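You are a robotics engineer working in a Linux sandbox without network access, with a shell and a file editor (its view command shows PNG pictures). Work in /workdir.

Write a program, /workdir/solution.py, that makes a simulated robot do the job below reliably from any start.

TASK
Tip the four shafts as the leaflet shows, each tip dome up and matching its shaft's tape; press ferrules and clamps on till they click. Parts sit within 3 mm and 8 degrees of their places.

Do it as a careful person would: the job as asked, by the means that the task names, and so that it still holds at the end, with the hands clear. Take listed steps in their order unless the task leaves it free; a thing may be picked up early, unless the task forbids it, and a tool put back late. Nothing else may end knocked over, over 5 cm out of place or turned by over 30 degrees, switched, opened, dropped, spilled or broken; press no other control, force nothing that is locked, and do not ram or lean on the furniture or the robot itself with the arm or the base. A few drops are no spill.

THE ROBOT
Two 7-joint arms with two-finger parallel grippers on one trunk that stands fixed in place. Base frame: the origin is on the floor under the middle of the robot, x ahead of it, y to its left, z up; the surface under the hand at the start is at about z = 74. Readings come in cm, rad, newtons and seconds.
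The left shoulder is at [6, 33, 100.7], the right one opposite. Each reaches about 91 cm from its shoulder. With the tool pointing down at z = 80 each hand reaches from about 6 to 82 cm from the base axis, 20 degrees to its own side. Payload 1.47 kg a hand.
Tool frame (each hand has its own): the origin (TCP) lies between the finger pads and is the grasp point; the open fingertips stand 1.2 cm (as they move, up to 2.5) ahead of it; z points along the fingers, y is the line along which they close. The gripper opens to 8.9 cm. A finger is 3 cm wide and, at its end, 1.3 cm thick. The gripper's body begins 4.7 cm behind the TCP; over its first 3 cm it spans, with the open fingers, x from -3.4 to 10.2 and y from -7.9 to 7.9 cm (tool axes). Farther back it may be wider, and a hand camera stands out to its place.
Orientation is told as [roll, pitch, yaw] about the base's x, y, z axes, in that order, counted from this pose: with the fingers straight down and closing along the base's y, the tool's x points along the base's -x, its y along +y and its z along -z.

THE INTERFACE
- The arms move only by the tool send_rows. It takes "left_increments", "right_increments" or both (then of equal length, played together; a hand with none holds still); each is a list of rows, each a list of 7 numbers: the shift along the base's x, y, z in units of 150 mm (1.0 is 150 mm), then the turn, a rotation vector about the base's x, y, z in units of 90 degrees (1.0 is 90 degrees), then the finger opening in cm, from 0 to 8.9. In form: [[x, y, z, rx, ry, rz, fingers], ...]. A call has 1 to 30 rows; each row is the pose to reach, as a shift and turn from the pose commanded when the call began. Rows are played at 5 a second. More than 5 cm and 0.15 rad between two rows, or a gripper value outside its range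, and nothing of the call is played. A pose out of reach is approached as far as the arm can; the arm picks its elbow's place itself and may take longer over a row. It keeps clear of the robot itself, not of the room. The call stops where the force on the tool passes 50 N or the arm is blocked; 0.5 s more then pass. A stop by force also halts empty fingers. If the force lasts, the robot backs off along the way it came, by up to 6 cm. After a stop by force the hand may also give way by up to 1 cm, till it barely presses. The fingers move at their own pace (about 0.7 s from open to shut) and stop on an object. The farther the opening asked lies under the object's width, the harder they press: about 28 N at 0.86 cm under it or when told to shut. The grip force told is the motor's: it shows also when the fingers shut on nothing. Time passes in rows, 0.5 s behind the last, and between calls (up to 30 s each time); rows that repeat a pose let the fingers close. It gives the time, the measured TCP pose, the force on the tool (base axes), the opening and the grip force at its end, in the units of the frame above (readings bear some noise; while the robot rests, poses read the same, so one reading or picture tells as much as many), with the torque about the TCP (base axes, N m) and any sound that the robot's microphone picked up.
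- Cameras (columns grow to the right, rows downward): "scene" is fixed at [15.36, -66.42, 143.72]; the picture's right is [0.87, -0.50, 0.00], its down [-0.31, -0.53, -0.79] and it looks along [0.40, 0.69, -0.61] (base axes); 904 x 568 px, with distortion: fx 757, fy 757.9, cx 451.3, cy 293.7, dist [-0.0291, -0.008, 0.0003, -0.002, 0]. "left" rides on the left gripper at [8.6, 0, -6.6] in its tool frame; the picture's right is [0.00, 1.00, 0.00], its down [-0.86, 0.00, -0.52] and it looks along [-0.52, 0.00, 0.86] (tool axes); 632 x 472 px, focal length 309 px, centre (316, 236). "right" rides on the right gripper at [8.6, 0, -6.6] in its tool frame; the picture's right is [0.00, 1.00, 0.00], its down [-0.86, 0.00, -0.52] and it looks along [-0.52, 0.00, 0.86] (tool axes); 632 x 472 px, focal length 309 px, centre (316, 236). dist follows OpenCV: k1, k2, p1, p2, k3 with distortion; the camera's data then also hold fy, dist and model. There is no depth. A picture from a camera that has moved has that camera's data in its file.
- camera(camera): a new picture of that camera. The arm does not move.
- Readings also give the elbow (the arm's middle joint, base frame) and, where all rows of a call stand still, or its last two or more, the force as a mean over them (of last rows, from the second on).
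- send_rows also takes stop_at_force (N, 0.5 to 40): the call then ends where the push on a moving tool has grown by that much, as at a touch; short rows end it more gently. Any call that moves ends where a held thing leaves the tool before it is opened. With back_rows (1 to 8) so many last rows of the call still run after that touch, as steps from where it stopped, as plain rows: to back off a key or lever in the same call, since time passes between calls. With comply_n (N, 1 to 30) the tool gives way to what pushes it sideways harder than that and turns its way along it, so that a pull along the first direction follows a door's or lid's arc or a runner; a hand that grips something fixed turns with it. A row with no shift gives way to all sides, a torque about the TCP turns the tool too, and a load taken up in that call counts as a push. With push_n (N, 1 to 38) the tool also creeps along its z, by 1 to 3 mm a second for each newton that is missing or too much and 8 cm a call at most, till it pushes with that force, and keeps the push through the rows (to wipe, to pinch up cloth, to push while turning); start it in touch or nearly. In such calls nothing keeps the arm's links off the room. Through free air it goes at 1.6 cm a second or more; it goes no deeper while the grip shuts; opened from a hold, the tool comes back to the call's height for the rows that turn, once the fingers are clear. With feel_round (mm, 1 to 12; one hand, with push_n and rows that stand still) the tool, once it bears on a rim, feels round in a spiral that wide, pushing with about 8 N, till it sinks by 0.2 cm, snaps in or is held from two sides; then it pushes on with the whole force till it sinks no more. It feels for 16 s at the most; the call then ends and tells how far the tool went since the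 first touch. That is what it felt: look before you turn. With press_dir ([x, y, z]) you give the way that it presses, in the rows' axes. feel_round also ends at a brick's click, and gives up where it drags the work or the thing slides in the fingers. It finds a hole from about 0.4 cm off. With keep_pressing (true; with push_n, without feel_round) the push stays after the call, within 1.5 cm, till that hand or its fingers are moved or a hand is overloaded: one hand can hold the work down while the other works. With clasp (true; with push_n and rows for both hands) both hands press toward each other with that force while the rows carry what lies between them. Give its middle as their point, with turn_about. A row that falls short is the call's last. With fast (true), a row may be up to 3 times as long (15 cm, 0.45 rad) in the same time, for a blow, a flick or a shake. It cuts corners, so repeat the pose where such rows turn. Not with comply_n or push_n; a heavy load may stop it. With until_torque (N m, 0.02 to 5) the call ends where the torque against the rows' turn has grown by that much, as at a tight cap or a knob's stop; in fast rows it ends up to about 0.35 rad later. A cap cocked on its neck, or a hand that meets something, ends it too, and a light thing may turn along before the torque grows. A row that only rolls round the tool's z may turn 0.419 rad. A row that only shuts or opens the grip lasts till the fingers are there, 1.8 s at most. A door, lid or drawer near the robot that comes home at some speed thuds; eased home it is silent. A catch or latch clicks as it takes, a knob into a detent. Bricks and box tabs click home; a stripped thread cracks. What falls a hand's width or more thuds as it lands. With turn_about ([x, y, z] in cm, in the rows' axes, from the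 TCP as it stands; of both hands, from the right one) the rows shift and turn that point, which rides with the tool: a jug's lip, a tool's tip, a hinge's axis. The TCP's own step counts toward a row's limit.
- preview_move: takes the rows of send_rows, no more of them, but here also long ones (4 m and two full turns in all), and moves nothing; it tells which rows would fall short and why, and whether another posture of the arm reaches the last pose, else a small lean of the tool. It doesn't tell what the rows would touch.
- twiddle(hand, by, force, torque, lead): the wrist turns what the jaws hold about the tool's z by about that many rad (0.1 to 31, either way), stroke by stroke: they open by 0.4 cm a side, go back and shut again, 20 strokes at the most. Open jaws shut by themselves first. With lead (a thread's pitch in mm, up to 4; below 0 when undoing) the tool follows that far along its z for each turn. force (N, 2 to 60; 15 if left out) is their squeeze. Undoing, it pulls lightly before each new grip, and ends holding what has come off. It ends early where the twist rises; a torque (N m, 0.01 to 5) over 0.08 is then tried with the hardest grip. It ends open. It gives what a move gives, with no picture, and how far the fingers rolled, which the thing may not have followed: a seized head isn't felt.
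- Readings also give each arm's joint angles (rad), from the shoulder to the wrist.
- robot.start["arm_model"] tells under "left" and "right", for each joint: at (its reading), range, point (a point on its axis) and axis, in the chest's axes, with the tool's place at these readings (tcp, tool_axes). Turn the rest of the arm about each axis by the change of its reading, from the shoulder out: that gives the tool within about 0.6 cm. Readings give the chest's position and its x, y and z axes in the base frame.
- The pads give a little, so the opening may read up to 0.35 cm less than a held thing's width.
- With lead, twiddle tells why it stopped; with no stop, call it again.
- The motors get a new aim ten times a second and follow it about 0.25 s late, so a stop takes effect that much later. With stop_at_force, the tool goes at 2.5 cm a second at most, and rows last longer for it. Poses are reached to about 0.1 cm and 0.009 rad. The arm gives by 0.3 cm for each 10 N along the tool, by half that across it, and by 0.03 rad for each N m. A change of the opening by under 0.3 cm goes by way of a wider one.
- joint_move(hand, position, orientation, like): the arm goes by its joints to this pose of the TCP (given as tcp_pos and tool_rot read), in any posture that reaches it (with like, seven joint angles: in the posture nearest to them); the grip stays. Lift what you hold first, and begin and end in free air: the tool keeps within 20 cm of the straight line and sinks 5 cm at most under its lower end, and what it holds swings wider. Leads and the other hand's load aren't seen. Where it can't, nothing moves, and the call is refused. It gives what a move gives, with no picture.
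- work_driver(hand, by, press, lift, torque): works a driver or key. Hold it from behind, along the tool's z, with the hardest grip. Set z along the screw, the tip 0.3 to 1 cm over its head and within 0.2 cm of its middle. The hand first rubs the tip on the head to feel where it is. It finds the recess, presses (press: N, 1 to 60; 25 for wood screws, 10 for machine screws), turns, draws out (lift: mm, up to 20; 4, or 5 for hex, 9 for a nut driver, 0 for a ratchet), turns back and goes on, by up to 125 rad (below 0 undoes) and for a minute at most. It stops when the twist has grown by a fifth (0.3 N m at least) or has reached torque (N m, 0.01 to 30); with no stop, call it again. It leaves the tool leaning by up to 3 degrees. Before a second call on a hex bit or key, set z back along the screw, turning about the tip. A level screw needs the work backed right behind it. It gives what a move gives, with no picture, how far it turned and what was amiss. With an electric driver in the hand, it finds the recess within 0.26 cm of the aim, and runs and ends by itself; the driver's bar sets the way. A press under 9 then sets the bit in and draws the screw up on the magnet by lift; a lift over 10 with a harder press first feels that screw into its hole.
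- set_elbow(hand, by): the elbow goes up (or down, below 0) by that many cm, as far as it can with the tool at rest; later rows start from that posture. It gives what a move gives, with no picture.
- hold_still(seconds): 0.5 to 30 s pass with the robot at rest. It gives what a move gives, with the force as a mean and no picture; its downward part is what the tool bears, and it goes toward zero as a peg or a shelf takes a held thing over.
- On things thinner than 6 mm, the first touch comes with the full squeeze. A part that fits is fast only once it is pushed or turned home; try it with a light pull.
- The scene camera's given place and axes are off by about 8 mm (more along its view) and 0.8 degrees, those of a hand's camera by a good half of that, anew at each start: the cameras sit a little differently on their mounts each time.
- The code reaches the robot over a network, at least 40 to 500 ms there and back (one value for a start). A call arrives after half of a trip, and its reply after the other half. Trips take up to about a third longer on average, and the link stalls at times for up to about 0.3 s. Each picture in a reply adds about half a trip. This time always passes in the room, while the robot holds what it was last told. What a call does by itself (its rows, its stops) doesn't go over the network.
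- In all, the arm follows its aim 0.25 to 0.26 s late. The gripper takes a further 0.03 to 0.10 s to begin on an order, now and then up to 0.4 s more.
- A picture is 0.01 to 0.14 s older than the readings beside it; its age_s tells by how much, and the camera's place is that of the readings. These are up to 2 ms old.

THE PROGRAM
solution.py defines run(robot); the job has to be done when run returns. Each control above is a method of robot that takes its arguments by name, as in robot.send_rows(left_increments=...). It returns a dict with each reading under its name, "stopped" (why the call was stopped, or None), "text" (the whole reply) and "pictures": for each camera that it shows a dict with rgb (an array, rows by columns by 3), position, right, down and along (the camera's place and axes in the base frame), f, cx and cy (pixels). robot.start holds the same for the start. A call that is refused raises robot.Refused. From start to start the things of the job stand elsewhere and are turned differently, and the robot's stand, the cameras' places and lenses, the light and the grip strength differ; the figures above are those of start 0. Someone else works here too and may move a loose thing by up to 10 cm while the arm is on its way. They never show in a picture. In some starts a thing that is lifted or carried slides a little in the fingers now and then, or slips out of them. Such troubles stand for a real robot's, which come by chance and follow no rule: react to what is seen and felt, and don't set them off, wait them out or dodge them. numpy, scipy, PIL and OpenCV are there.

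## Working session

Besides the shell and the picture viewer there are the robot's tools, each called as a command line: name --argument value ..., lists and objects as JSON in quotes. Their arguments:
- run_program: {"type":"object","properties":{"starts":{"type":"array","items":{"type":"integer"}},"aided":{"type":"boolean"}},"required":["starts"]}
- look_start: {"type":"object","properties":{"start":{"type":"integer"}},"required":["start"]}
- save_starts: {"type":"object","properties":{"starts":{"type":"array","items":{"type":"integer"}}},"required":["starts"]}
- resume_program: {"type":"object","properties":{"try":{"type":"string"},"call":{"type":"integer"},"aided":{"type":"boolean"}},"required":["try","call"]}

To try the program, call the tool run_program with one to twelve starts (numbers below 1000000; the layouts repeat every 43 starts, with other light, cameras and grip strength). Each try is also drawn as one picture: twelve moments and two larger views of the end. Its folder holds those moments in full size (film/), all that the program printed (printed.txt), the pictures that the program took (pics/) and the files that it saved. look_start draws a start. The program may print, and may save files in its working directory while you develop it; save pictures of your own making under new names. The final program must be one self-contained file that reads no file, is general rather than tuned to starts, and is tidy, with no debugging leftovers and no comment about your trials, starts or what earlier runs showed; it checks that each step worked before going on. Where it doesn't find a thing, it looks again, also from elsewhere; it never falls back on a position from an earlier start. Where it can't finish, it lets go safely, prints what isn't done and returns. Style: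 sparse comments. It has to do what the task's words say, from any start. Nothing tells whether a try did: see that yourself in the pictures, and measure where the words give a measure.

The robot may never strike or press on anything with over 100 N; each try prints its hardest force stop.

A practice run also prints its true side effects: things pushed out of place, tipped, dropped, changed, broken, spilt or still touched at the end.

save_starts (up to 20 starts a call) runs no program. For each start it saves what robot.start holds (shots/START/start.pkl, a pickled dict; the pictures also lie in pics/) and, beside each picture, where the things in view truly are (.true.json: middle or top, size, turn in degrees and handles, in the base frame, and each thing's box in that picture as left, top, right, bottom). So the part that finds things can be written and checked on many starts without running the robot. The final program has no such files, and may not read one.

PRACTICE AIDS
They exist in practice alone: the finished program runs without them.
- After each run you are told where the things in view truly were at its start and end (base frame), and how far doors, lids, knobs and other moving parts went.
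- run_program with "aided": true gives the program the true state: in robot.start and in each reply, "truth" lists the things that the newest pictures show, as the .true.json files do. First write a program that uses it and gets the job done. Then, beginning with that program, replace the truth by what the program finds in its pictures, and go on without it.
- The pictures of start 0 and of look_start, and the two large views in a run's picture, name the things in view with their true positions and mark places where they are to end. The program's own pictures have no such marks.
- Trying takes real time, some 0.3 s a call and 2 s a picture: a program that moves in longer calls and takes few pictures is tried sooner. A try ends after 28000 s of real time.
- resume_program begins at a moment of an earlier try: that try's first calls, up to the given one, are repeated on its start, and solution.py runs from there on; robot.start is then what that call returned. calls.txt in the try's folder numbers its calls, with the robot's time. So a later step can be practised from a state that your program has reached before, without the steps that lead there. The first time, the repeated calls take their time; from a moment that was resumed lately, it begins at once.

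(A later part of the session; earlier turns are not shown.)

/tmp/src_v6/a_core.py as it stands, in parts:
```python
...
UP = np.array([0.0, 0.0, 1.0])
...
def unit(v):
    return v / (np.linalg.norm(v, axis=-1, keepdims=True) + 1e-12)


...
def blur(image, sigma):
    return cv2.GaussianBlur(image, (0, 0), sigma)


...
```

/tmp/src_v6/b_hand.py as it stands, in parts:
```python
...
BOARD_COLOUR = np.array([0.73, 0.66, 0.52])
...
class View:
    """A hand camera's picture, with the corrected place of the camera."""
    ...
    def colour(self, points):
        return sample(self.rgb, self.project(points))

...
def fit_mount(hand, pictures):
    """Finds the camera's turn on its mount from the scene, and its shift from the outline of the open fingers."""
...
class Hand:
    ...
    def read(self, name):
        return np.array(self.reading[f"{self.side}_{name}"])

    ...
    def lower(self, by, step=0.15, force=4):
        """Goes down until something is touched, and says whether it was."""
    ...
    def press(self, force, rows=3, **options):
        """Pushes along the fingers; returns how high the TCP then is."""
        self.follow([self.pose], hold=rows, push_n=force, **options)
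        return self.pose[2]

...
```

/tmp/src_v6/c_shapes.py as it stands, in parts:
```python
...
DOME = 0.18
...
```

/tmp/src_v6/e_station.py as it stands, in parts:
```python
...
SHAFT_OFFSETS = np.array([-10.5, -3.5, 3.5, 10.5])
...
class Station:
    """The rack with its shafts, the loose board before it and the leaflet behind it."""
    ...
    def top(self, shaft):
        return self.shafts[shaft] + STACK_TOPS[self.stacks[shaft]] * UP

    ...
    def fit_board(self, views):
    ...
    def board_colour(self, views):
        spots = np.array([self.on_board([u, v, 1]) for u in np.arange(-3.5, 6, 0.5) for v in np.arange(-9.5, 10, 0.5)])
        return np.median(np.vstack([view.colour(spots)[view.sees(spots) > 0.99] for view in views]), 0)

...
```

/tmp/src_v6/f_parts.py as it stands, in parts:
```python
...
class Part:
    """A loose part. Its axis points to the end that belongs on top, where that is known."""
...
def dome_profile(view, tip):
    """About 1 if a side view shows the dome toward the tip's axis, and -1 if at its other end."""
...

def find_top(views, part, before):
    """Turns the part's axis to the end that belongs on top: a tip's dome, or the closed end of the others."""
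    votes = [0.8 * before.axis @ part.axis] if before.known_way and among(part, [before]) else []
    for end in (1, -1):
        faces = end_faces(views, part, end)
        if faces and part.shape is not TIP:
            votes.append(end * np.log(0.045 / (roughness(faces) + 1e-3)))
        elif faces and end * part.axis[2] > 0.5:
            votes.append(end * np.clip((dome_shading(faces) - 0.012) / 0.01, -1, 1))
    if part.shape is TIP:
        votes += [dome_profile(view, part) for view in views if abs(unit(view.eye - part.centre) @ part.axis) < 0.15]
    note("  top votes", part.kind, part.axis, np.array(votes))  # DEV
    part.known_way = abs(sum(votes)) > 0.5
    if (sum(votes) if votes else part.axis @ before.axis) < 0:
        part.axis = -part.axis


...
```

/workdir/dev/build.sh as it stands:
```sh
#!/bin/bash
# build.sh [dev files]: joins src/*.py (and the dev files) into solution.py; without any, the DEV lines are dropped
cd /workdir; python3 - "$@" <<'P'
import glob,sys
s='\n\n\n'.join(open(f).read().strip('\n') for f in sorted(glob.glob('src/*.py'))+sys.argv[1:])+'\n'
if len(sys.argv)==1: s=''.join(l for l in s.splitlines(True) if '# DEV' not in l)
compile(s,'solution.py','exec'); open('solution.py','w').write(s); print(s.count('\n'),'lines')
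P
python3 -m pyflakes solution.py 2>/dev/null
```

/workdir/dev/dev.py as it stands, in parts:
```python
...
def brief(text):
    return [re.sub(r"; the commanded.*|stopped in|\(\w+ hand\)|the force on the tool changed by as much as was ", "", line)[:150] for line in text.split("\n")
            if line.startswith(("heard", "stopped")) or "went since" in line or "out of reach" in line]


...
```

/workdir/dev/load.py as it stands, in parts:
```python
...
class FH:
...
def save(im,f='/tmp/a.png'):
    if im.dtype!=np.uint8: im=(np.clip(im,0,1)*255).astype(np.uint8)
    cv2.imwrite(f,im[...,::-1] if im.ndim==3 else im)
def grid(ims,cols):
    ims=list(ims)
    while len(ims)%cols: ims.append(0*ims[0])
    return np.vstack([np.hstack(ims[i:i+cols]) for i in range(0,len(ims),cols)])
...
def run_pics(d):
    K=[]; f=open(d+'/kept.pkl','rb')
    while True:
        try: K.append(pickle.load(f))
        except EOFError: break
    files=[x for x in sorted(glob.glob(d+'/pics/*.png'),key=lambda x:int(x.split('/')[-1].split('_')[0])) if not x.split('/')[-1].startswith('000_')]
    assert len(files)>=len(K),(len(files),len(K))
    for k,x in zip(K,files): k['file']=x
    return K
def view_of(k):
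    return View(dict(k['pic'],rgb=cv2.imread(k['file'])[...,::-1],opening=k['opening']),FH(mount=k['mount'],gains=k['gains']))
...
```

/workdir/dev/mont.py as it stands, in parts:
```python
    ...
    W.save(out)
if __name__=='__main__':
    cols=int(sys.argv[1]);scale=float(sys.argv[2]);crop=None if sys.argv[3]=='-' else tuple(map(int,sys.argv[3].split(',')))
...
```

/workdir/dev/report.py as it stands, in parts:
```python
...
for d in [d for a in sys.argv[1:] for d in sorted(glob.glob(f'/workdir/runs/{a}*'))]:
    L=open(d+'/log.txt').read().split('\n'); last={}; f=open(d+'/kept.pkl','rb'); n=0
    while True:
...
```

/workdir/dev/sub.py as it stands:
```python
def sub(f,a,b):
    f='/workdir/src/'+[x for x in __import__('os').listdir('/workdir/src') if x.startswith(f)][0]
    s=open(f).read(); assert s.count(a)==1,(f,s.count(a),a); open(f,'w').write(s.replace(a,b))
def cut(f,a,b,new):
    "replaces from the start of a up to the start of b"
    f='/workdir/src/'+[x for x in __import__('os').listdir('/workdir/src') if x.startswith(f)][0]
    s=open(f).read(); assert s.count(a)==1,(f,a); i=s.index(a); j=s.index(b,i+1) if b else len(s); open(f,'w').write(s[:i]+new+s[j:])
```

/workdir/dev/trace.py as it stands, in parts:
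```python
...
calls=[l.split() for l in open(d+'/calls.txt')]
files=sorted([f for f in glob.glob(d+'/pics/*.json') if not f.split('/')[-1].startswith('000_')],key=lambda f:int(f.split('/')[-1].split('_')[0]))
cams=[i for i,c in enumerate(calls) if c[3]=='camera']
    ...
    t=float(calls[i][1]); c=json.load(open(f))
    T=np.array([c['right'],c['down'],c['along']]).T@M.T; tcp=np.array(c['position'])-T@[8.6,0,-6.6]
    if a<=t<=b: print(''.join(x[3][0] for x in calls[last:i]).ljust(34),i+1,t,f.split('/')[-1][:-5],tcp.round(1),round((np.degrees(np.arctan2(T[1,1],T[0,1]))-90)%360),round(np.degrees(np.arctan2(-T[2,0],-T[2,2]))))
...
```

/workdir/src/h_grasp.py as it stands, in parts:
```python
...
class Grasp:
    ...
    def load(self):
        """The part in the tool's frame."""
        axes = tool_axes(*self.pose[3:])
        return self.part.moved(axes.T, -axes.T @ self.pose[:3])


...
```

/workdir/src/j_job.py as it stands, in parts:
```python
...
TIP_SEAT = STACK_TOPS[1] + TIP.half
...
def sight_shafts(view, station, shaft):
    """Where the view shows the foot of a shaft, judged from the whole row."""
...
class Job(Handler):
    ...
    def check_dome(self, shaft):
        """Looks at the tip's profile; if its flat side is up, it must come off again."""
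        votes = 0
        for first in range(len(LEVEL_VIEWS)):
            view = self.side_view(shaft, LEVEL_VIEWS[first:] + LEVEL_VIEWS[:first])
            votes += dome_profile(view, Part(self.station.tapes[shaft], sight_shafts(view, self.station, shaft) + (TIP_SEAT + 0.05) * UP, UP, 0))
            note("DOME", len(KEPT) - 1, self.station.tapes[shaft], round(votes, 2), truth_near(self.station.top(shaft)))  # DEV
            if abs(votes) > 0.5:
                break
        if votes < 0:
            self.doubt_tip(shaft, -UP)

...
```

View /tmp/a.png

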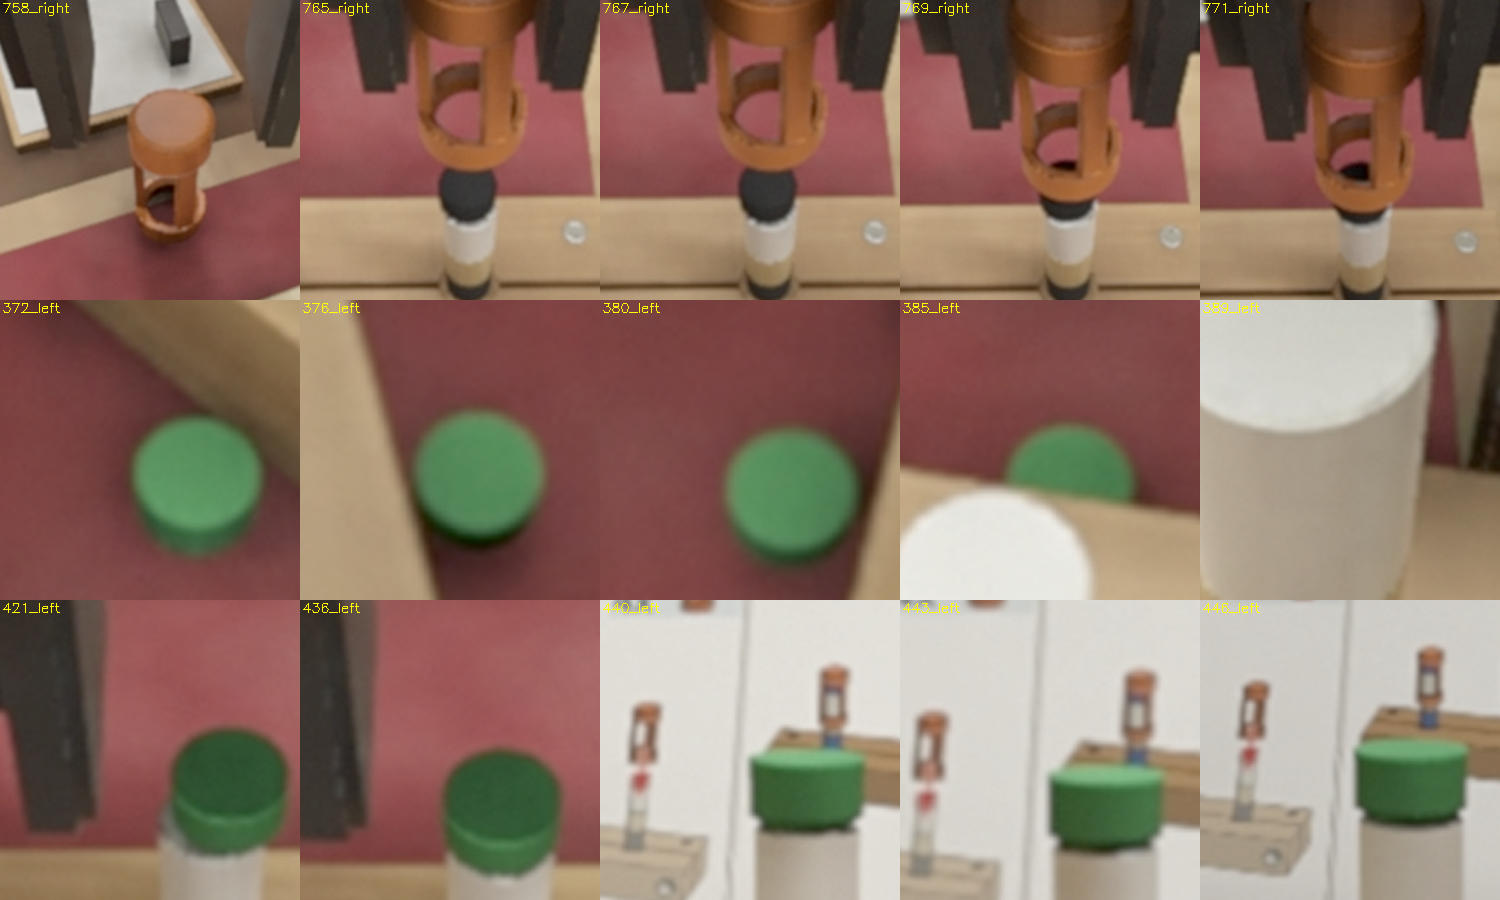

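```bash
cd /workdir; nproc; cat > dev/domeset.py <<'P'
exec(open('/workdir/dev/load.py').read())
import re,os,multiprocessing as mp
RACK={30:(49.3,5),31:(49.3,-5),32:(64.3,-10),33:(49.3,-10),34:(44.3,5),35:(54.3,0),36:(44.3,0),37:(54.3,0),38:(54.3,10),39:(49.3,-5),40:(54.3,-10),41:(44.3,-5),42:(49.3,-5)}
COL=['black','green','brown','blue']
def plain(d):
    files=sorted([f for f in glob.glob(d+'/pics/*.json') if not f.split('/')[-1].startswith('000_')],key=lambda f:int(f.split('/')[-1].split('_')[0]))
    out=[]
    for f in files:
        c=json.load(open(f)); c={k:np.array(v) if isinstance(v,list) else v for k,v in c.items()}
        out.append(dict(file=f[:-5]+'.png',side=f[:-5].split('_')[-1],pic=c,opening=8.9))
    return out
def pic_of(k): return dict(k['pic'],rgb=cv2.imread(k['file'])[...,::-1],opening=8.9)
def level(k,st):
    for j,foot in enumerate(st.shafts):
        e=k['pic']['position']-foot-[0,0,8.1]; dist=np.linalg.norm(e); el=np.degrees(np.arcsin(e[2]/dist))
        if 3<el<13 and 9<dist<15.3 and abs(e@k['pic']['right'])<0.08*dist and e@k['pic']['along']<0: return j
def do(d):
    s=int(d.split('start')[1]); out=[]
    if os.path.exists(d+'/kept.pkl'):
        try: K=run_pics(d)
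        except AssertionError: return []
        L=open(d+'/log.txt').read()
        for m in re.finditer(r'^DOME (\d+) (\w+) (\S+) <(\w+) \[(.*?)\] (\S+)>',L,re.M):
            k=K[int(m[1])]; c=np.array(eval(m[5])); j=COL.index(m[2])
            if m[4]!=m[2] or c[2]<81.5: continue
            st=Station(np.array([round((c[0]-4.3)/5)*5+4.3,round((c[1]-SHAFT_OFFSETS[j])/5)*5,74]),0); st.stacks=[2 if i<=j else 1 for i in range(4)]
            out.append(dict(k=dict(k,truth=None),j=j,st=(st.middle,st.stacks),label=1 if float(m[6])<90 else -1,name=d.split('/')[-1]+' '+m[1],kind=m[2],tilt=float(m[6])))
    else:
        K=plain(d); st=Station(np.array([*RACK[s%43],74.]),0); mounts={}
        for side in ('left','right'):
            ks=[k for k in K if k['side']==side]
            if len(ks)<9: continue
            h=FH(side); n=14 if K[0]['side']==side and np.linalg.norm(ks[0]['pic']['position']-ks[3]['pic']['position'])<1 else 11
            fit_mount(h,[pic_of(k) for k in ks[:n]]); vs=[View(pic_of(k),h) for k in ks[n-8:n]]
            st.fit_board(vs); h.gains=BOARD_COLOUR/st.board_colour(vs); mounts[side]=h
        for k in K:
            if k['side'] in mounts: k['mount'],k['gains']=mounts[k['side']].mount,mounts[k['side']].gains
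        pickle.dump(K,open(d+'/calib.pkl','wb'))
        for k in K:
            j=level(k,st)
            if j is not None: out.append(dict(k=k,j=j,st=(st.middle,[2 if i<=j else 1 for i in range(4)]),label=0,name=d.split('/')[-1]+' '+k['file'].split('/')[-1][:-4],kind=COL[j]))
    for e in out:
        st=Station(e['st'][0],0); st.stacks=e['st'][1]; v=view_of(e['k'])
        e['centre']=sight_shafts(v,st,e['j'])+(TIP_SEAT+0.05)*UP; e['old']=dome_profile(v,Part(e['kind'],e['centre'],UP,0))
    return out
if __name__=='__main__':
    ds=[d for d in sorted(glob.glob('/workdir/runs/0[123]*')) if os.path.exists(d+'/log.txt') and os.path.exists(d+'/kept.pkl') or d.split('/')[-1][:3] in ('029','030')]
    with mp.Pool() as p: S=sum(p.map(do,ds,1),[])
    pickle.dump(S,open('/tmp/domes.pkl','wb'))
    print(len(S),[sum(e['label']==l for e in S) for l in (1,-1,0)])
    for e in S:
        if e['label']<0 or e['old']<0.6: print(e['name'],e['kind'],e['label'],round(e['old'],2),e['centre'])
P
time OMP_NUM_THREADS=1 python3 dev/domeset.py
```

```text
2
151 [77, 11, 63]
022_start2 65 black -1 -1.31 [49.34 -0.65 81.98]
022_start2 153 green -1 -1.28 [49.42  6.31 82.15]
022_start2 196 brown -1 -1.23 [49.28 13.5  82.07]
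022_start2 235 blue -1 -1.12 [49.41 20.3  82.11]
022_start7 83 black -1 -1.49 [ 44.51 -10.45  82.06]
022_start7 111 green -1 -0.9 [44.45 -3.46 82.1 ]
022_start7 184 brown -1 -0.77 [44.37  3.52 82.15]
022_start7 223 blue -1 -1.17 [44.48 10.4  81.93]
022_start7 242 blue 1 0.31 [44.34 10.51 81.97]
023_start18 53 black 1 0.32 [ 44.23 -10.43  82.06]
023_start18 54 black 1 0.35 [ 44.41 -10.59  82.06]
023_start23 153 blue -1 -0.37 [49.39 10.51 82.06]
023_start23 154 blue -1 -0.91 [49.33 10.29 82.11]
024_start10 185 green 1 0.33 [49.19 -3.64 82.04]
024_start22 245 blue -1 -0.63 [49.39 20.59 82.  ]
029_start32 669_right black 0 0.09 [ 64.39 -20.47  82.05]
029_start32 672_right black 0 0.51 [ 64.36 -20.42  82.07]
029_start32 675_right black 0 0.21 [ 64.41 -20.52  82.1 ]
029_start33 305_left green 0 0.0 [ 49.24 -13.64  81.92]
029_start33 546_right green 0 0.29 [ 49.34 -13.54  82.04]
030_start35 388_right green 0 0.22 [54.44 -3.45 81.99]
030_start37 627_right green 0 0.53 [54.4  -3.6  81.95]
030_start38 294_left black 0 0.48 [54.64 -0.69 82.08]
030_start38 298_left black 0 0.58 [54.73 -0.71 81.89]
030_start38 440_left green 0 0.04 [54.74  6.29 82.03]
030_start38 443_left green 0 0.45 [54.73  6.31 82.05]
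030_start38 446_left green 0 0.06 [54.73  6.24 82.05]
030_start39 531_right green 0 0.46 [49.26 -8.57 81.98]
030_start40 342_right black 0 0.0 [ 54.26 -20.5   81.96]
030_start41 496_right brown 0 -0.75 [44.39 -1.44 81.89]
real	2m45.943s
user	5m1.122s
sys	0m15.547s
```

```bash
cd /workdir; grep -h -B3 -A8 "CLAMP freed" runs/0*/log.txt | cut -c1-230 | head -70; grep -h "CLAMP" runs/01[5-9]*/log.txt runs/02[0-8]*/log.txt | awk '{printf "%s%s ", substr($2,1,1), $3; if ($2=="end"||$2=="freed") printf "| "}'
```

```text
CLAMP first 0.22
  rows {'push_n': 8} 2099.2 [44.3  10.6  87.01] [-1.6 -2.3  8.3] []
CLAMP pressed 0.98
CLAMP freed 1.46
  rows {'stop_at_force': 4} 2105.7 [44.27 10.54 85.97] [0.4 0.  1.1] ['heard: snap', ' row 6 : asked']
  rows {'push_n': 14} 2107.0 [44.28 10.56 85.96] [-5.3 -5.7 14.8] []
    [pic 300] [40.97 10.43 85.36  0.14 25.  ] [1.185, 0.323, -0.213, 2.075, -0.55, 0.579, -1.712]
  shafts [ 0.15 -0.06 -0.21] 0.52
  window 0.1 0.42
--
CLAMP first 0.18
  rows {'push_n': 8} 2693.3 [54.28 10.45 86.57] [ 0.8  0.3 -0.8] []
CLAMP pressed 1.3
CLAMP freed 1.55
  rows {'stop_at_force': 4} 2700.3 [54.34 10.3  86.01] [0.2 0.  1. ] ['heard: snap', ' row 6 : asked']
  rows {'push_n': 14} 2701.8 [54.35 10.27 86.  ] [-4.4  4.7 13.8] []
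    [pic 386] [50.98 10.41 85.36 -0.06 25.  ] [2.274, -1.302, -1.468, 2.306, -1.737, 1.415, -1.653]
  shafts [ 0.07  0.2  -0.17] 0.5
  window 0.11 0.48
--
CLAMP first 0.18
  rows {'push_n': 8} 912.6 [44.22 13.69 87.02] [-0.8 -2.   7.9] []
CLAMP pressed 0.9
CLAMP freed 1.49
  rows {'stop_at_force': 4} 919.5 [44.29 13.64 86.02] [-0.2 -0.8  0.7] ['heard: snap', ' row 5 : asked']
  rows {'push_n': 14} 920.9 [44.29 13.67 86.  ] [-4.7 -7.3 14.4] []
    [pic 118] [40.83 13.48 85.36  0.33 25.  ] [0.848, 0.389, 0.185, 1.953, -0.719, 0.696, -1.599]
  shafts [ 0.18  0.04 -0.09] 0.5
  window 0.04 0.36
===== 2 3 926.5
    [pic 119] [41.2  10.3  85.56  0.   10.  ] [0.649, 0.367, 0.304, 1.943, -0.354, 0.773, -1.97]
    [pic 120] [  39.82    9.24   85.56 -105.     10.  ] [0.874, 0.478, 0.052, 1.707, -0.096, 1.121, -0.339]
--
CLAMP first 0.23
  rows {'push_n': 8} 1186.6 [49.37 -8.4  87.12] [ 0.4 -0.3 -1. ] []
CLAMP pressed 0.92
CLAMP freed 1.55
  rows {'stop_at_force': 4} 1193.7 [49.37 -8.47 85.95] [ 0.1 -0.2  0.7] ['heard: snap', ' row 6 : asked']
  rows {'push_n': 14} 1195.2 [49.38 -8.44 85.93] [-3.6 -4.8 15.5] []
    [pic 126] [45.92 -8.56 85.36  0.07 25.  ] [-0.885, 0.962, 1.651, 2.412, -1.562, 1.168, -1.503]
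  shafts [ 0.08 -0.09 -0.19] 0.47
  window 0.11 0.4
===== 2 2 1200.8
    [pic 127] [ 39.34 -10.47  85.13   0.    20.  ] [-1.023, 0.993, 1.784, 2.569, -1.447, 1.206, -1.491]
    [pic 128] [ 38.34 -11.47  85.13 -90.    20.  ] [-0.66, 0.714, 1.539, 2.229, -0.916, 1.414, -0.185]
--
CLAMP first 0.11
  rows {'push_n': 8} 727.9 [ 44.19 -15.48  87.1 ] [ 0.2  0.5 -0.4] []
CLAMP pressed 0.87
CLAMP freed 1.56
  rows {'stop_at_force': 4} 734.6 [ 44.29 -15.49  86.02] [-1.  -0.3  1.5] ['heard: snap', ' row 6 : asked']
  rows {'push_n': 14} 736.0 [ 44.3  -15.47  86.01] [-3.4 -3.8 13.4] []
    [pic 88] [ 40.98 -15.5   85.36  -0.26  25.  ] [-1.199, 1.222, 1.817, 2.683, -1.648, 1.349, -1.546]
  shafts [ 0.04 -0.02 -0.22] 0.47
  window 0.03 0.35
===== 2 1 741.3
    [pic 89] [24.52 10.37 83.96  0.   20.  ] [-0.021, 1.011, 1.559, 2.203, -1.415, 1.435, -0.97]
    [pic 90] [ 23.52   9.37  83.96 -90.    20.  ] [0.187, 0.974, 1.368, 1.838, -0.918, 1.59, 0.29]
f1.6 e3.52 | f0.25 p2.17 e3.5 | f1.6 e3.4 | f0.22 p0.98 f1.46 | f0.2 p1.59 e3.56 | f1.6 e3.62 | f1.6 e3.54 | f0.3 p2.03 e3.7 | f1.6 e3.48 | f1.6 e3.5 | f1.6 e3.55 | f0.18 p1.3 f1.55 | f0.85 p2.56 e3.73 | f0.34 p0.45 f1.52 e3.68 | f0.32 p2.28 e3.5 | f0.92 p2.38 e3.6 | f1.6 e3.51 | f1.6 e3.51 | f1.21 p3.09 e3.37 | f0.1 p0.37 f0.27 p1.51 e4.15 | f0.12 p1.75 e3.48 | f1.6 e3.46 | f1.6 e3.53 | f1.6 e3.44 | f1.6 e3.38 | f1.6 e3.49 | f1.6 e3.58 | f1.6 e3.42 | f0.1 p1.89 e3.4 | f0.32 p1.9 e3.4 | f0.16 p1.4 e3.52 | f1.6 e3.6 | f1.6 e3.4 | f1.6 e3.63 | f1.6 e3.63 | f1.6 e3.6 | f1.6 e3.61 | f0.92 p2.92 e3.42 | f1.6 e3.44 | f0.26 p2.19 e3.54 | f0.87 p2.9 e3.38 | f0.14 p2.16 e3.25 | f1.6 e3.37 | f0.32 p2.14 e3.46 | f1.6 e3.51 | f0.85 p2.63 e3.35 | f0.25 p2.13 e3.59 | f0.35 p2.28 e3.37 | f1.6 e3.31 | f1.6 e3.6 | f1.6 e3.59 | f0.33 p2.05 e3.42 | f0.07 p1.43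 e3.42 | f1.6 e3.5 | f1.6 e3.47 | f0.18 p0.9 f1.49 | f0.14 p0.27 f0.94 p2.26 e3.45 | f0.43 p1.69 e3.67 | f0.27 p2.38 e3.53 | f0.4 p2.38 e3.39 | f1.6 e3.5 | f1.6 e3.71 | f0.45 p2.39 e3.69 | f0.39 p2.49 e3.58 | f-0.01 p0.22 f0.15 p0.41 f1.02 p3.03 e3.55 | f0.2 p1.45 e3.67 | f0.43 p2.43 e3.51 | f0.29 p2.27 e3.6 | f0.26 p1.75 e3.53 | f1.6 e3.62 | f1.08 p2.95 e3.49 | f1.6 e3.45 | f1.6 e3.55 | f0.32 p2.26 e3.44 | f1.02 p2.94 e3.62 | f1.6 e3.43 | f1.6 e3.66 | f0.32 p1.63 e3.62 | f1.6 e3.61 | f0.24 p0.36 f0.28 p0.44 f1.6 e3.43 | f1.6 e3.46 | f1.02 p2.01 e3.55 | f0.23 p1.73 e3.44 | f0.58 p2.55 e3.75 | f0.18 p0.3 f0.13 p0.44 f0.2 p1.75 e3.57 | f1.6 e3.49 | f0.23 p2.17 e3.43 | f1.6 e3.49 | f0.2 p1.56 e3.37 | f1.6 e3.58 | f1.6 e3.85 | f1.6 e3.5 | f0.17 p1.47 e3.49 | f1.6 e3.55 | f0.23 p0.92 f1.55 | f1.6 e3.54 | f0.23 p2.3 e3.47 | f0.17 p2.09 e3.45 | f0.46 p1.69 e3.49 | f0.21 p2.31 e3.68 | f1.6 e3.59 | f1.05 p2.76 e3.42 | f1.6 e3.61 | f1.6 e3.41 | f1.6 e3.5 | f1.6 e3.55 | f0.31 p2.55 e3.55 | f0.28 p2.3 e3.43 | f0.39 p2.27 e3.49 | f0.11 p0.87 f1.56 | f0.22 p2.05 e3.47 | f1.6 e3.49 | f1.6 e3.5 | f1.6 e3.49 | f1.6 e3.5 | f1.6 e3.52 | f0.32 p2.33 e3.42 | 
```

```bash
cd /workdir; cat > dev/domeview.py <<'P'
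exec(open('/workdir/dev/load.py').read())
S=pickle.load(open('/tmp/domes.pkl','rb'))
def patch(e,n=100,r=1.0):
    v=view_of(e['k']); x,z=np.meshgrid(np.linspace(-r,r,n),np.linspace(r,-r,n))
    return v.colour(e['centre']+x[...,None]*unit(np.cross(UP,v.eye-e['centre']))+z[...,None]*UP)
if __name__=='__main__':
    ims=[]
    for i,e in enumerate(S):
        im=(np.clip(patch(e),0,1)**.6*255).astype(np.uint8).copy(); cv2.putText(im,f"{i} {e['label']} {e['old']:.1f}",(1,97),0,.36,(255,0,0)); ims.append(im)
    save(grid(ims,16))
P
python3 dev/domeview.py
```

```text
(no output)
```

View /tmp/a.png

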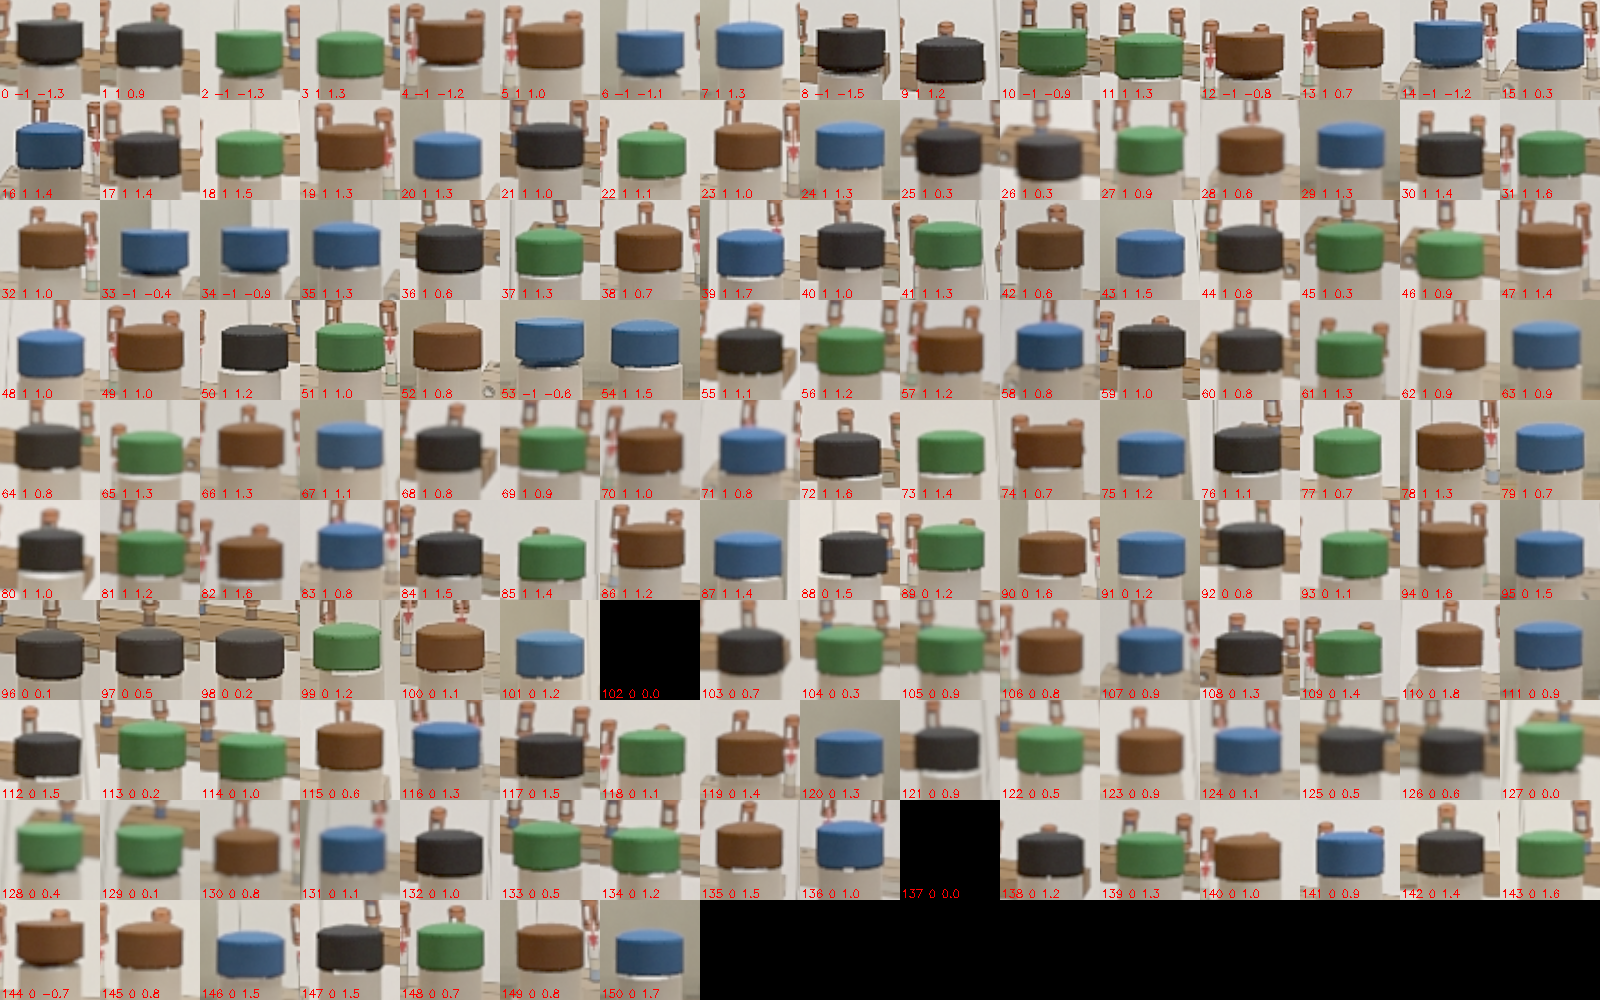

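```bash
cd /workdir; cat > dev/dome2.py <<'P'
exec(open('/workdir/dev/load.py').read())
S=pickle.load(open('/tmp/domes.pkl','rb'))
for i in (127,128,129,144): S[i]['label']=-1
for e in S: e['label']=e['label'] or 1
S=[e for i,e in enumerate(S) if i not in (102,137)]
for e in S: e['v']=view_of(e['k'])
def prof(e,v=None):
    v=v or e['v']; x,z=np.meshgrid(np.linspace(-.25,.25,11),np.arange(-1,1,.01))
    return v.colour(e['centre']+x[...,None]*unit(np.cross(UP,v.eye-e['centre']))+z[...,None]*UP).mean(1)
if __name__=='__main__':
    W=np.full((900,1600,3),255,np.uint8)
    for e in S:
        p=prof(e); g=p.mean(1); wall=np.median(g[85:105]); fer=np.median(g[:30]); k=95-np.argmax(g[95::-1]>(wall+fer)/2)
        y=np.log(p.max(1)/np.median(p.max(1)[k+25:k+45])); c=['black','green','brown','blue'].index(e['kind'])
        pts=np.column_stack([(np.arange(200)-k+20)*5+800*(c%2),450*(c//2)+330-250*np.clip(y,-.45,1.2)]).astype(np.int32)[max(k-20,0):k+135]
        cv2.polylines(W,[pts],False,(255,0,0) if e['label']<0 else (120,120,220),2 if e['label']<0 else 1,cv2.LINE_AA)
    for c in range(4):
        for z in (0,68,86): cv2.line(W,((z+20)*5+800*(c%2),450*(c//2)),((z+20)*5+800*(c%2),450*(c//2)+440),(0,160,0))
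    save(W)
P
python3 dev/dome2.py
```

```text
(no output)
```

View /tmp/a.png

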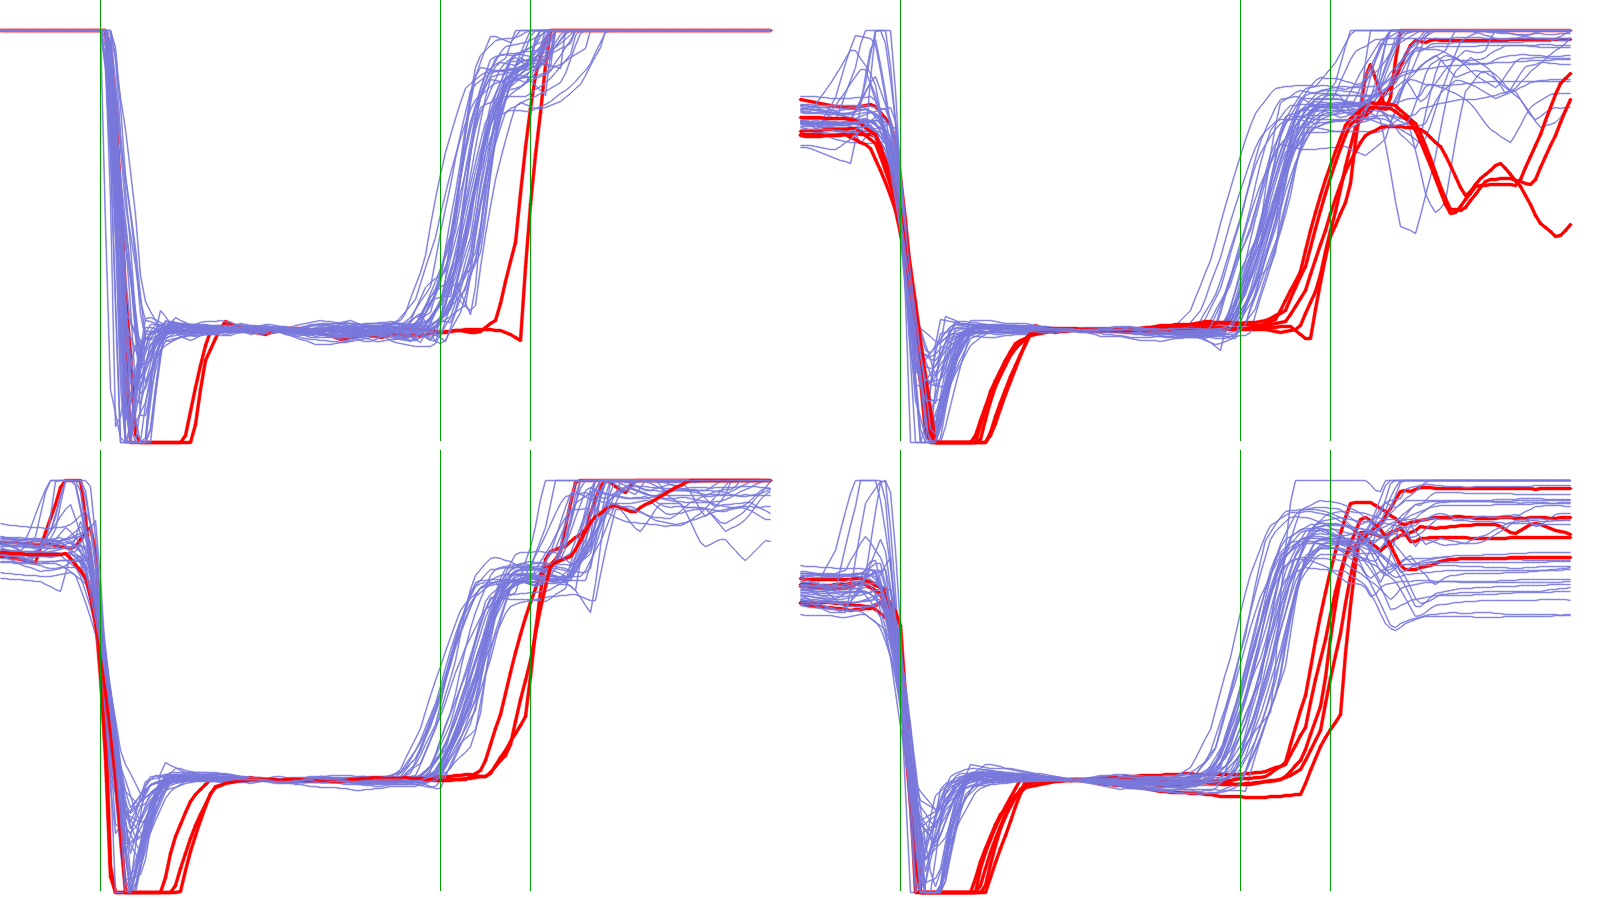

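```bash
cd /workdir; python3 - <<'P'
exec(open('dev/sub.py').read())
import inspect; print(open('dev/sub.py').read())
P
python3 - <<'P'
p='/workdir/src/f_parts.py'; s=open(p).read()
new='''def dome_on_seat(view, centre):
    """Up to 2 if a side view shows a seated tip's dome up, and -2 if down, where it lies in shadow and lifts the lit top."""
    across = np.outer(np.linspace(-0.25, 0.25, 11), unit(np.cross(UP, view.eye - centre)))
    colours = view.colour(centre + across + np.arange(-1.1, 1.2, 0.01)[:, None, None] * UP).mean(1)
    grey, light = colours.mean(1), np.log(colours.max(1) + 0.01)
    middle = 80 + grey[80:130].argmin()
    joint = middle - np.argmax(grey[middle::-1] > (np.median(grey[middle:middle + 40]) + np.median(grey[:30])) / 2)
    light = light[joint:] - np.median(light[joint + 25:joint + 45])
    shadow, wall = -light[11:17].mean(), 0.01 * (45 + np.argmax(light[45:] > 0.35))
    note("  seat", round(shadow, 2), round(wall, 2))  # DEV
    return np.interp(shadow, [0.05, 0.35], [1, -1]) + np.interp(wall, [0.74, 0.84], [1, -1])


def find_top('''
s=s.replace('def find_top(',new,1); open(p,'w').write(s)
P
cat > /tmp/t.py <<'P'
__name__='x'
exec(open('/workdir/dev/dome2.py').read())
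import copy
got=[]
def note(*a): got.append(a[1:])
r=np.random.default_rng(1); lab=np.array([e['label'] for e in S])
for name,bl,ns,off in (('plain',0,0,0),('blur .8',.8,0,0),('blur 1.3',1.3,0,0),('noise',0,.02,0),('aim',0,0,1),('all',.8,.015,1)):
    got.clear(); out=[]
    for e in S:
        v=copy.copy(e['v'])
        if bl: v.rgb=blur(v.rgb,bl)
        v.rgb=np.clip(v.rgb+ns*r.standard_normal(v.rgb.shape),0,2).astype(np.float32)
        out.append(dome_on_seat(v,e['centre']+off*r.uniform(-1,1,3)*[.4,.2,.2]))
    out=np.array(out); g=np.array(got)
    print(name,'up',np.sort(out[lab>0])[:5],'down',np.sort(out[lab<0])[-4:],'| shadow up',np.percentile(g[lab>0,0],[0,50,100]),'down',np.percentile(g[lab<0,0],[0,50,100]),'| wall up',np.percentile(g[lab>0,1],[0,50,100]),'down',np.percentile(g[lab<0,1],[0,50,100]))
P
python3 /tmp/t.py
```

```text
def sub(f,a,b):
    f='/workdir/src/'+[x for x in __import__('os').listdir('/workdir/src') if x.startswith(f)][0]
    s=open(f).read(); assert s.count(a)==1,(f,s.count(a),a); open(f,'w').write(s.replace(a,b))
def cut(f,a,b,new):
    "replaces from the start of a up to the start of b"
    f='/workdir/src/'+[x for x in __import__('os').listdir('/workdir/src') if x.startswith(f)][0]
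    s=open(f).read(); assert s.count(a)==1,(f,a); i=s.index(a); j=s.index(b,i+1) if b else len(s); open(f,'w').write(s[:i]+new+s[j:])

plain up [-0.2  -0.09  0.    0.    0.  ] down [-1.6  -1.56  0.    0.28] | shadow up [-0.73  0.03  0.27] down [0.31 0.58 0.85] | wall up [0.65 0.75 0.98] down [0.45 0.84 0.89]
blur .8 up [-0.18 -0.08  0.    0.08  0.1 ] down [-1.6 -1.4 -1.4  0. ] | shadow up [-0.73  0.05  0.23] down [0.35 0.54 0.83] | wall up [0.63 0.74 0.94] down [0.45 0.84 0.87]
blur 1.3 up [0.36 0.75 0.76 0.77 0.98] down [-1.33 -1.28 -1.2  -1.07] | shadow up [-0.31  0.02  0.15] down [0.3  0.44 0.66] | wall up [0.61 0.73 0.81] down [0.8  0.83 0.87]
noise up [0.   0.21 0.22 0.55 0.58] down [-1.6  -1.6   0.03  2.  ] | shadow up [-0.75  0.02  0.24] down [-1.42  0.58  1.1 ] | wall up [0.64 0.73 0.95] down [0.45 0.83 0.89]
aim up [-1.   -0.82 -0.64 -0.37 -0.32] down [-1.6  -1.44 -1.4   0.48] | shadow up [-0.81  0.03  0.32] down [0.28 0.54 0.9 ] | wall up [0.65 0.74 0.97] down [0.45 0.84 0.9 ]
all up [-0.62  0.    0.    0.14  0.5 ] down [-1.4 -1.4 -1.2  0. ] | shadow up [-0.37  0.04  0.23] down [0.38 0.48 0.97] | wall up [0.62 0.73 0.88] down [0.45 0.83 0.9 ]
```

```bash
cat > /tmp/t2.py <<'P'
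__name__='x'
exec(open('/workdir/dev/dome2.py').read())
got=[]
def note(*a): got.append(a[1:])
W=[]
for i,e in enumerate(S):
    o=dome_on_seat(e['v'],e['centre'])
    if o*e['label']<0.9:
        v=e['v']; across = np.outer(np.linspace(-0.25, 0.25, 11), unit(np.cross(UP, v.eye - e['centre'])))
        c=v.colour(e['centre'] + across + np.arange(-1.1, 1.2, 0.01)[:, None, None] * UP).mean(1)
        im=np.full((200,460,3),255,np.uint8)
        for k in range(3): cv2.polylines(im,[np.column_stack([2*np.arange(len(c)),195-150*c[:,k]]).astype(np.int32)],False,[255*(k==j)*.8 for j in range(3)],1,cv2.LINE_AA)
        cv2.putText(im,f"{e['name']} {e['kind']} {e['label']} {got[-1][0]:.2f} {got[-1][1]:.2f}",(2,12),0,.45,(0,0,0)); W.append(im)
print(len(W)); save(grid(W[:18],3))
P
python3 /tmp/t2.py
```

```text
29
```

View /tmp/a.png

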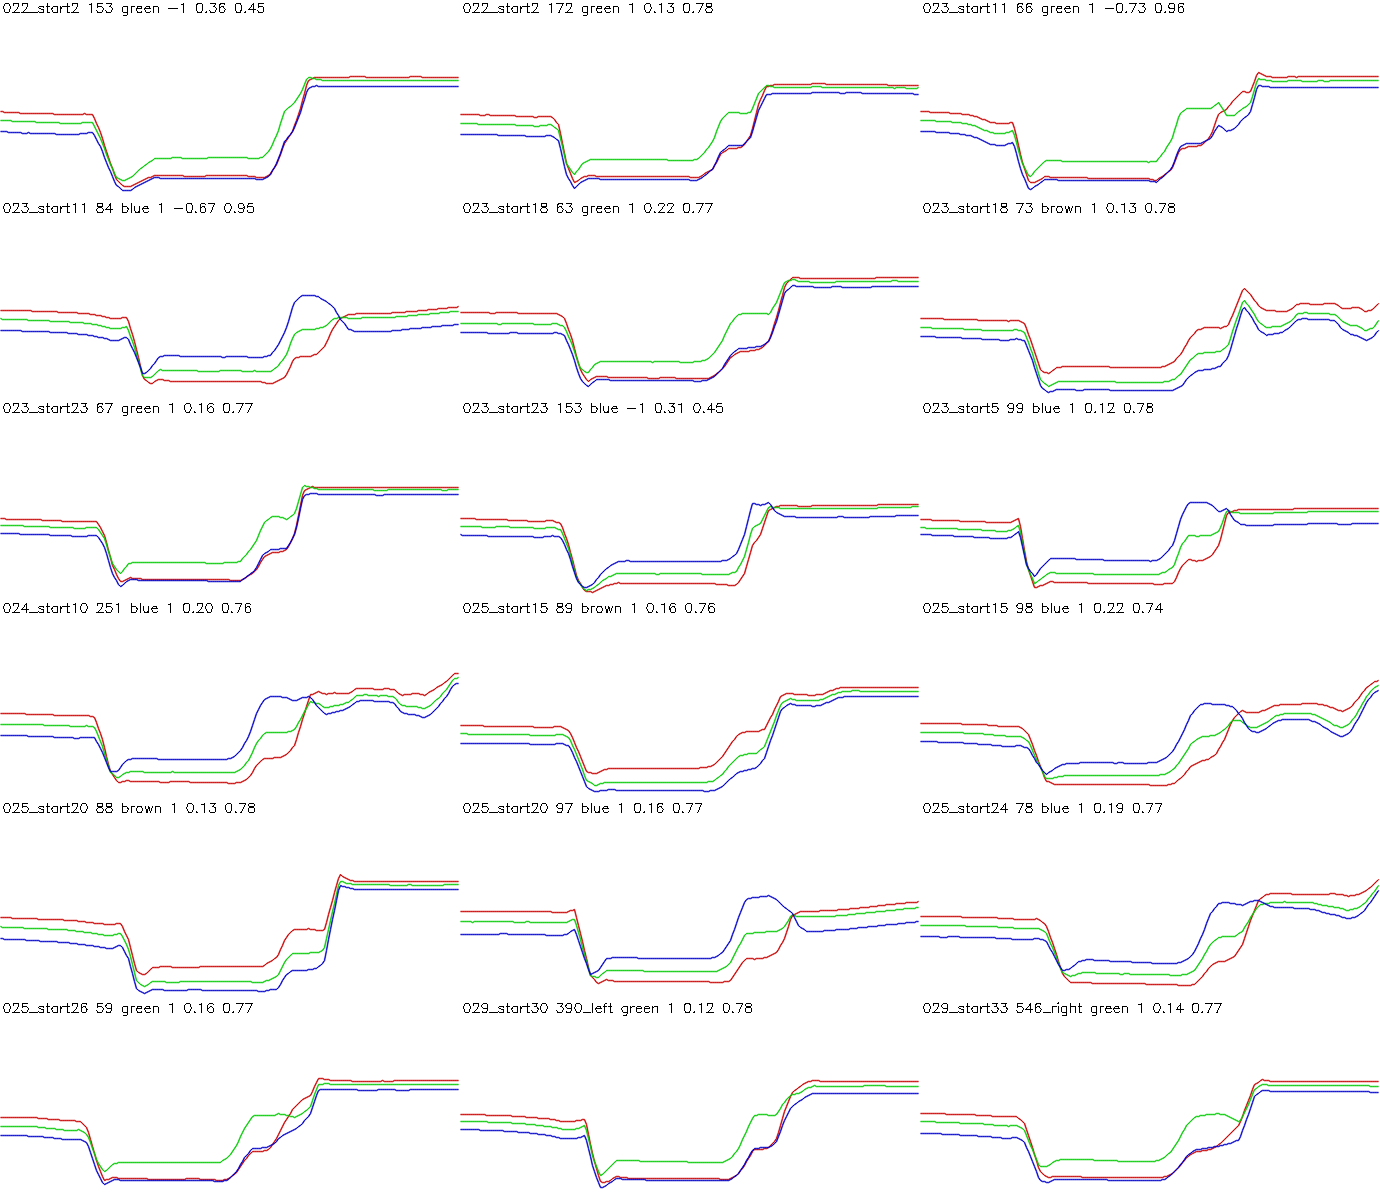

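```bash
cd /workdir; python3 - <<'P'
exec(open('dev/sub.py').read())
cut('f_','def dome_on_seat','def find_top(','''def dome_on_seat(view, centre):
    """Up to 2 if a side view shows a seated tip's dome up, and -2 if down, where it lies in shadow and lifts the lit top."""
    across = np.outer(np.linspace(-0.25, 0.25, 11), unit(np.cross(UP, view.eye - centre)))
    colours = view.colour(centre + across + np.arange(-1.1, 1.5, 0.01)[:, None, None] * UP).mean(1)
    grey, light = colours.mean(1), np.log(colours.max(1) + 0.01)
    joint = np.argmax(grey[:130] < (np.median(grey[:20]) + np.median(grey[90:130])) / 2)
    light = light[joint:] - np.median(light[joint + 25:joint + 55])
    shadow, wall = -light[12:19].mean(), 0.01 * (45 + np.argmax(light[45:] > 0.35))
    note("  seat", round(shadow, 2), round(wall, 2))  # DEV
    return np.interp(shadow, [0.05, 0.3], [1, -1]) + np.interp(wall, [0.75, 0.83], [1, -1])


''')
P
python3 /tmp/t.py
```

```text
plain up [1.5  1.75 1.75 1.75 1.75] down [-1.75 -1.5  -1.5  -0.57] | shadow up [-0.06 -0.01  0.05] down [0.18 0.42 0.64] | wall up [0.63 0.72 0.77] down [0.81 0.84 0.88]
blur .8 up [1.75 1.86 1.9  1.92 1.96] down [-1.5  -1.5  -1.5  -0.54] | shadow up [-0.04  0.01  0.07] down [0.21 0.42 0.61] | wall up [0.62 0.71 0.76] down [0.8  0.83 0.87]
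blur 1.3 up [1.63 1.64 1.65 1.78 1.81] down [-1.49 -1.25 -1.   -0.7 ] | shadow up [-0.17  0.01  0.1 ] down [0.23 0.4  0.54] | wall up [0.6  0.71 0.75] down [0.79 0.82 0.86]
noise up [1.5  1.51 1.75 1.75 1.75] down [-1.75 -1.5  -1.5  -0.73] | shadow up [-0.11 -0.01  0.11] down [0.2  0.42 0.6 ] | wall up [0.62 0.72 0.77] down [0.81 0.84 0.88]
aim up [1.25 1.25 1.5  1.5  1.5 ] down [-1.75 -1.5  -0.84 -0.54] | shadow up [-0.05  0.    0.09] down [0.18 0.4  0.63] | wall up [0.64 0.72 0.78] down [0.8  0.83 0.88]
all up [0.99 1.5  1.5  1.51 1.6 ] down [-1.31 -1.25 -1.19 -0.81] | shadow up [-0.05  0.01  0.1 ] down [0.23 0.36 0.73] | wall up [0.61 0.71 0.79] down [0.79 0.82 0.89]
```

```bash
cd /workdir; python3 - <<'P'
exec(open('dev/sub.py').read())
sub('f_','np.interp(shadow, [0.05, 0.3], [1, -1]) + np.interp(wall, [0.75, 0.83], [1, -1])','np.interp(shadow, [0.06, 0.22], [1, -1]) + np.interp(wall, [0.745, 0.825], [1, -1])')
sub('j_','''            votes += dome_profile(view, Part(self.station.tapes[shaft], sight_shafts(view, self.station, shaft) + (TIP_SEAT + 0.05) * UP, UP, 0))
''','''            tip = Part(self.station.tapes[shaft], sight_shafts(view, self.station, shaft) + (TIP_SEAT + 0.05) * UP, UP, 0)
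            votes += dome_on_seat(view, tip.centre) + 0.5 * dome_profile(view, tip)
''')
sub('j_','if abs(votes) > 0.5:','if abs(votes) > 1.5:')
P
cat > dev/clampexp.py <<'P'
def state(hand, label, contact):
    reply = hand.robot.camera(camera=hand.side); truth = reply["truth"]; truth = truth["things"] if isinstance(truth, dict) else truth
    near = [t for t in truth if t["name"].endswith(("cue tip", "tip clamp")) and np.linalg.norm(np.array(t["centre"]) - hand.pose[:3]) < 8 and abs(t["centre"][1] - hand.pose[1]) < 3.5]
    print(label, "depth", round(contact - hand.read("tcp_pos")[2], 2), hand.read("tcp_pos"), "F", hand.read("force"), "T", hand.read("wrist_torque"), hand.opening, hand.snapped,
          [(t["name"].split()[0], t["centre"], t["tilt"]) for t in near], brief(hand.reading["text"]))


def run(robot):
    hand = Hand(robot, "right"); hand.width = 1.46
    contact = hand.pose[2] - 0.4
    state(hand, "start", contact)
    hand.lower(2.0, step=0.15, force=3); state(hand, "lower", contact)
    hand.press(8, 5); state(hand, "press", contact)
    hand.press(8, 5); state(hand, "press", contact)
    hand.press(8, 5); state(hand, "press", contact)
P
dev/build.sh dev/dev.py dev/clampexp.py
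```

```text
2023 lines
```

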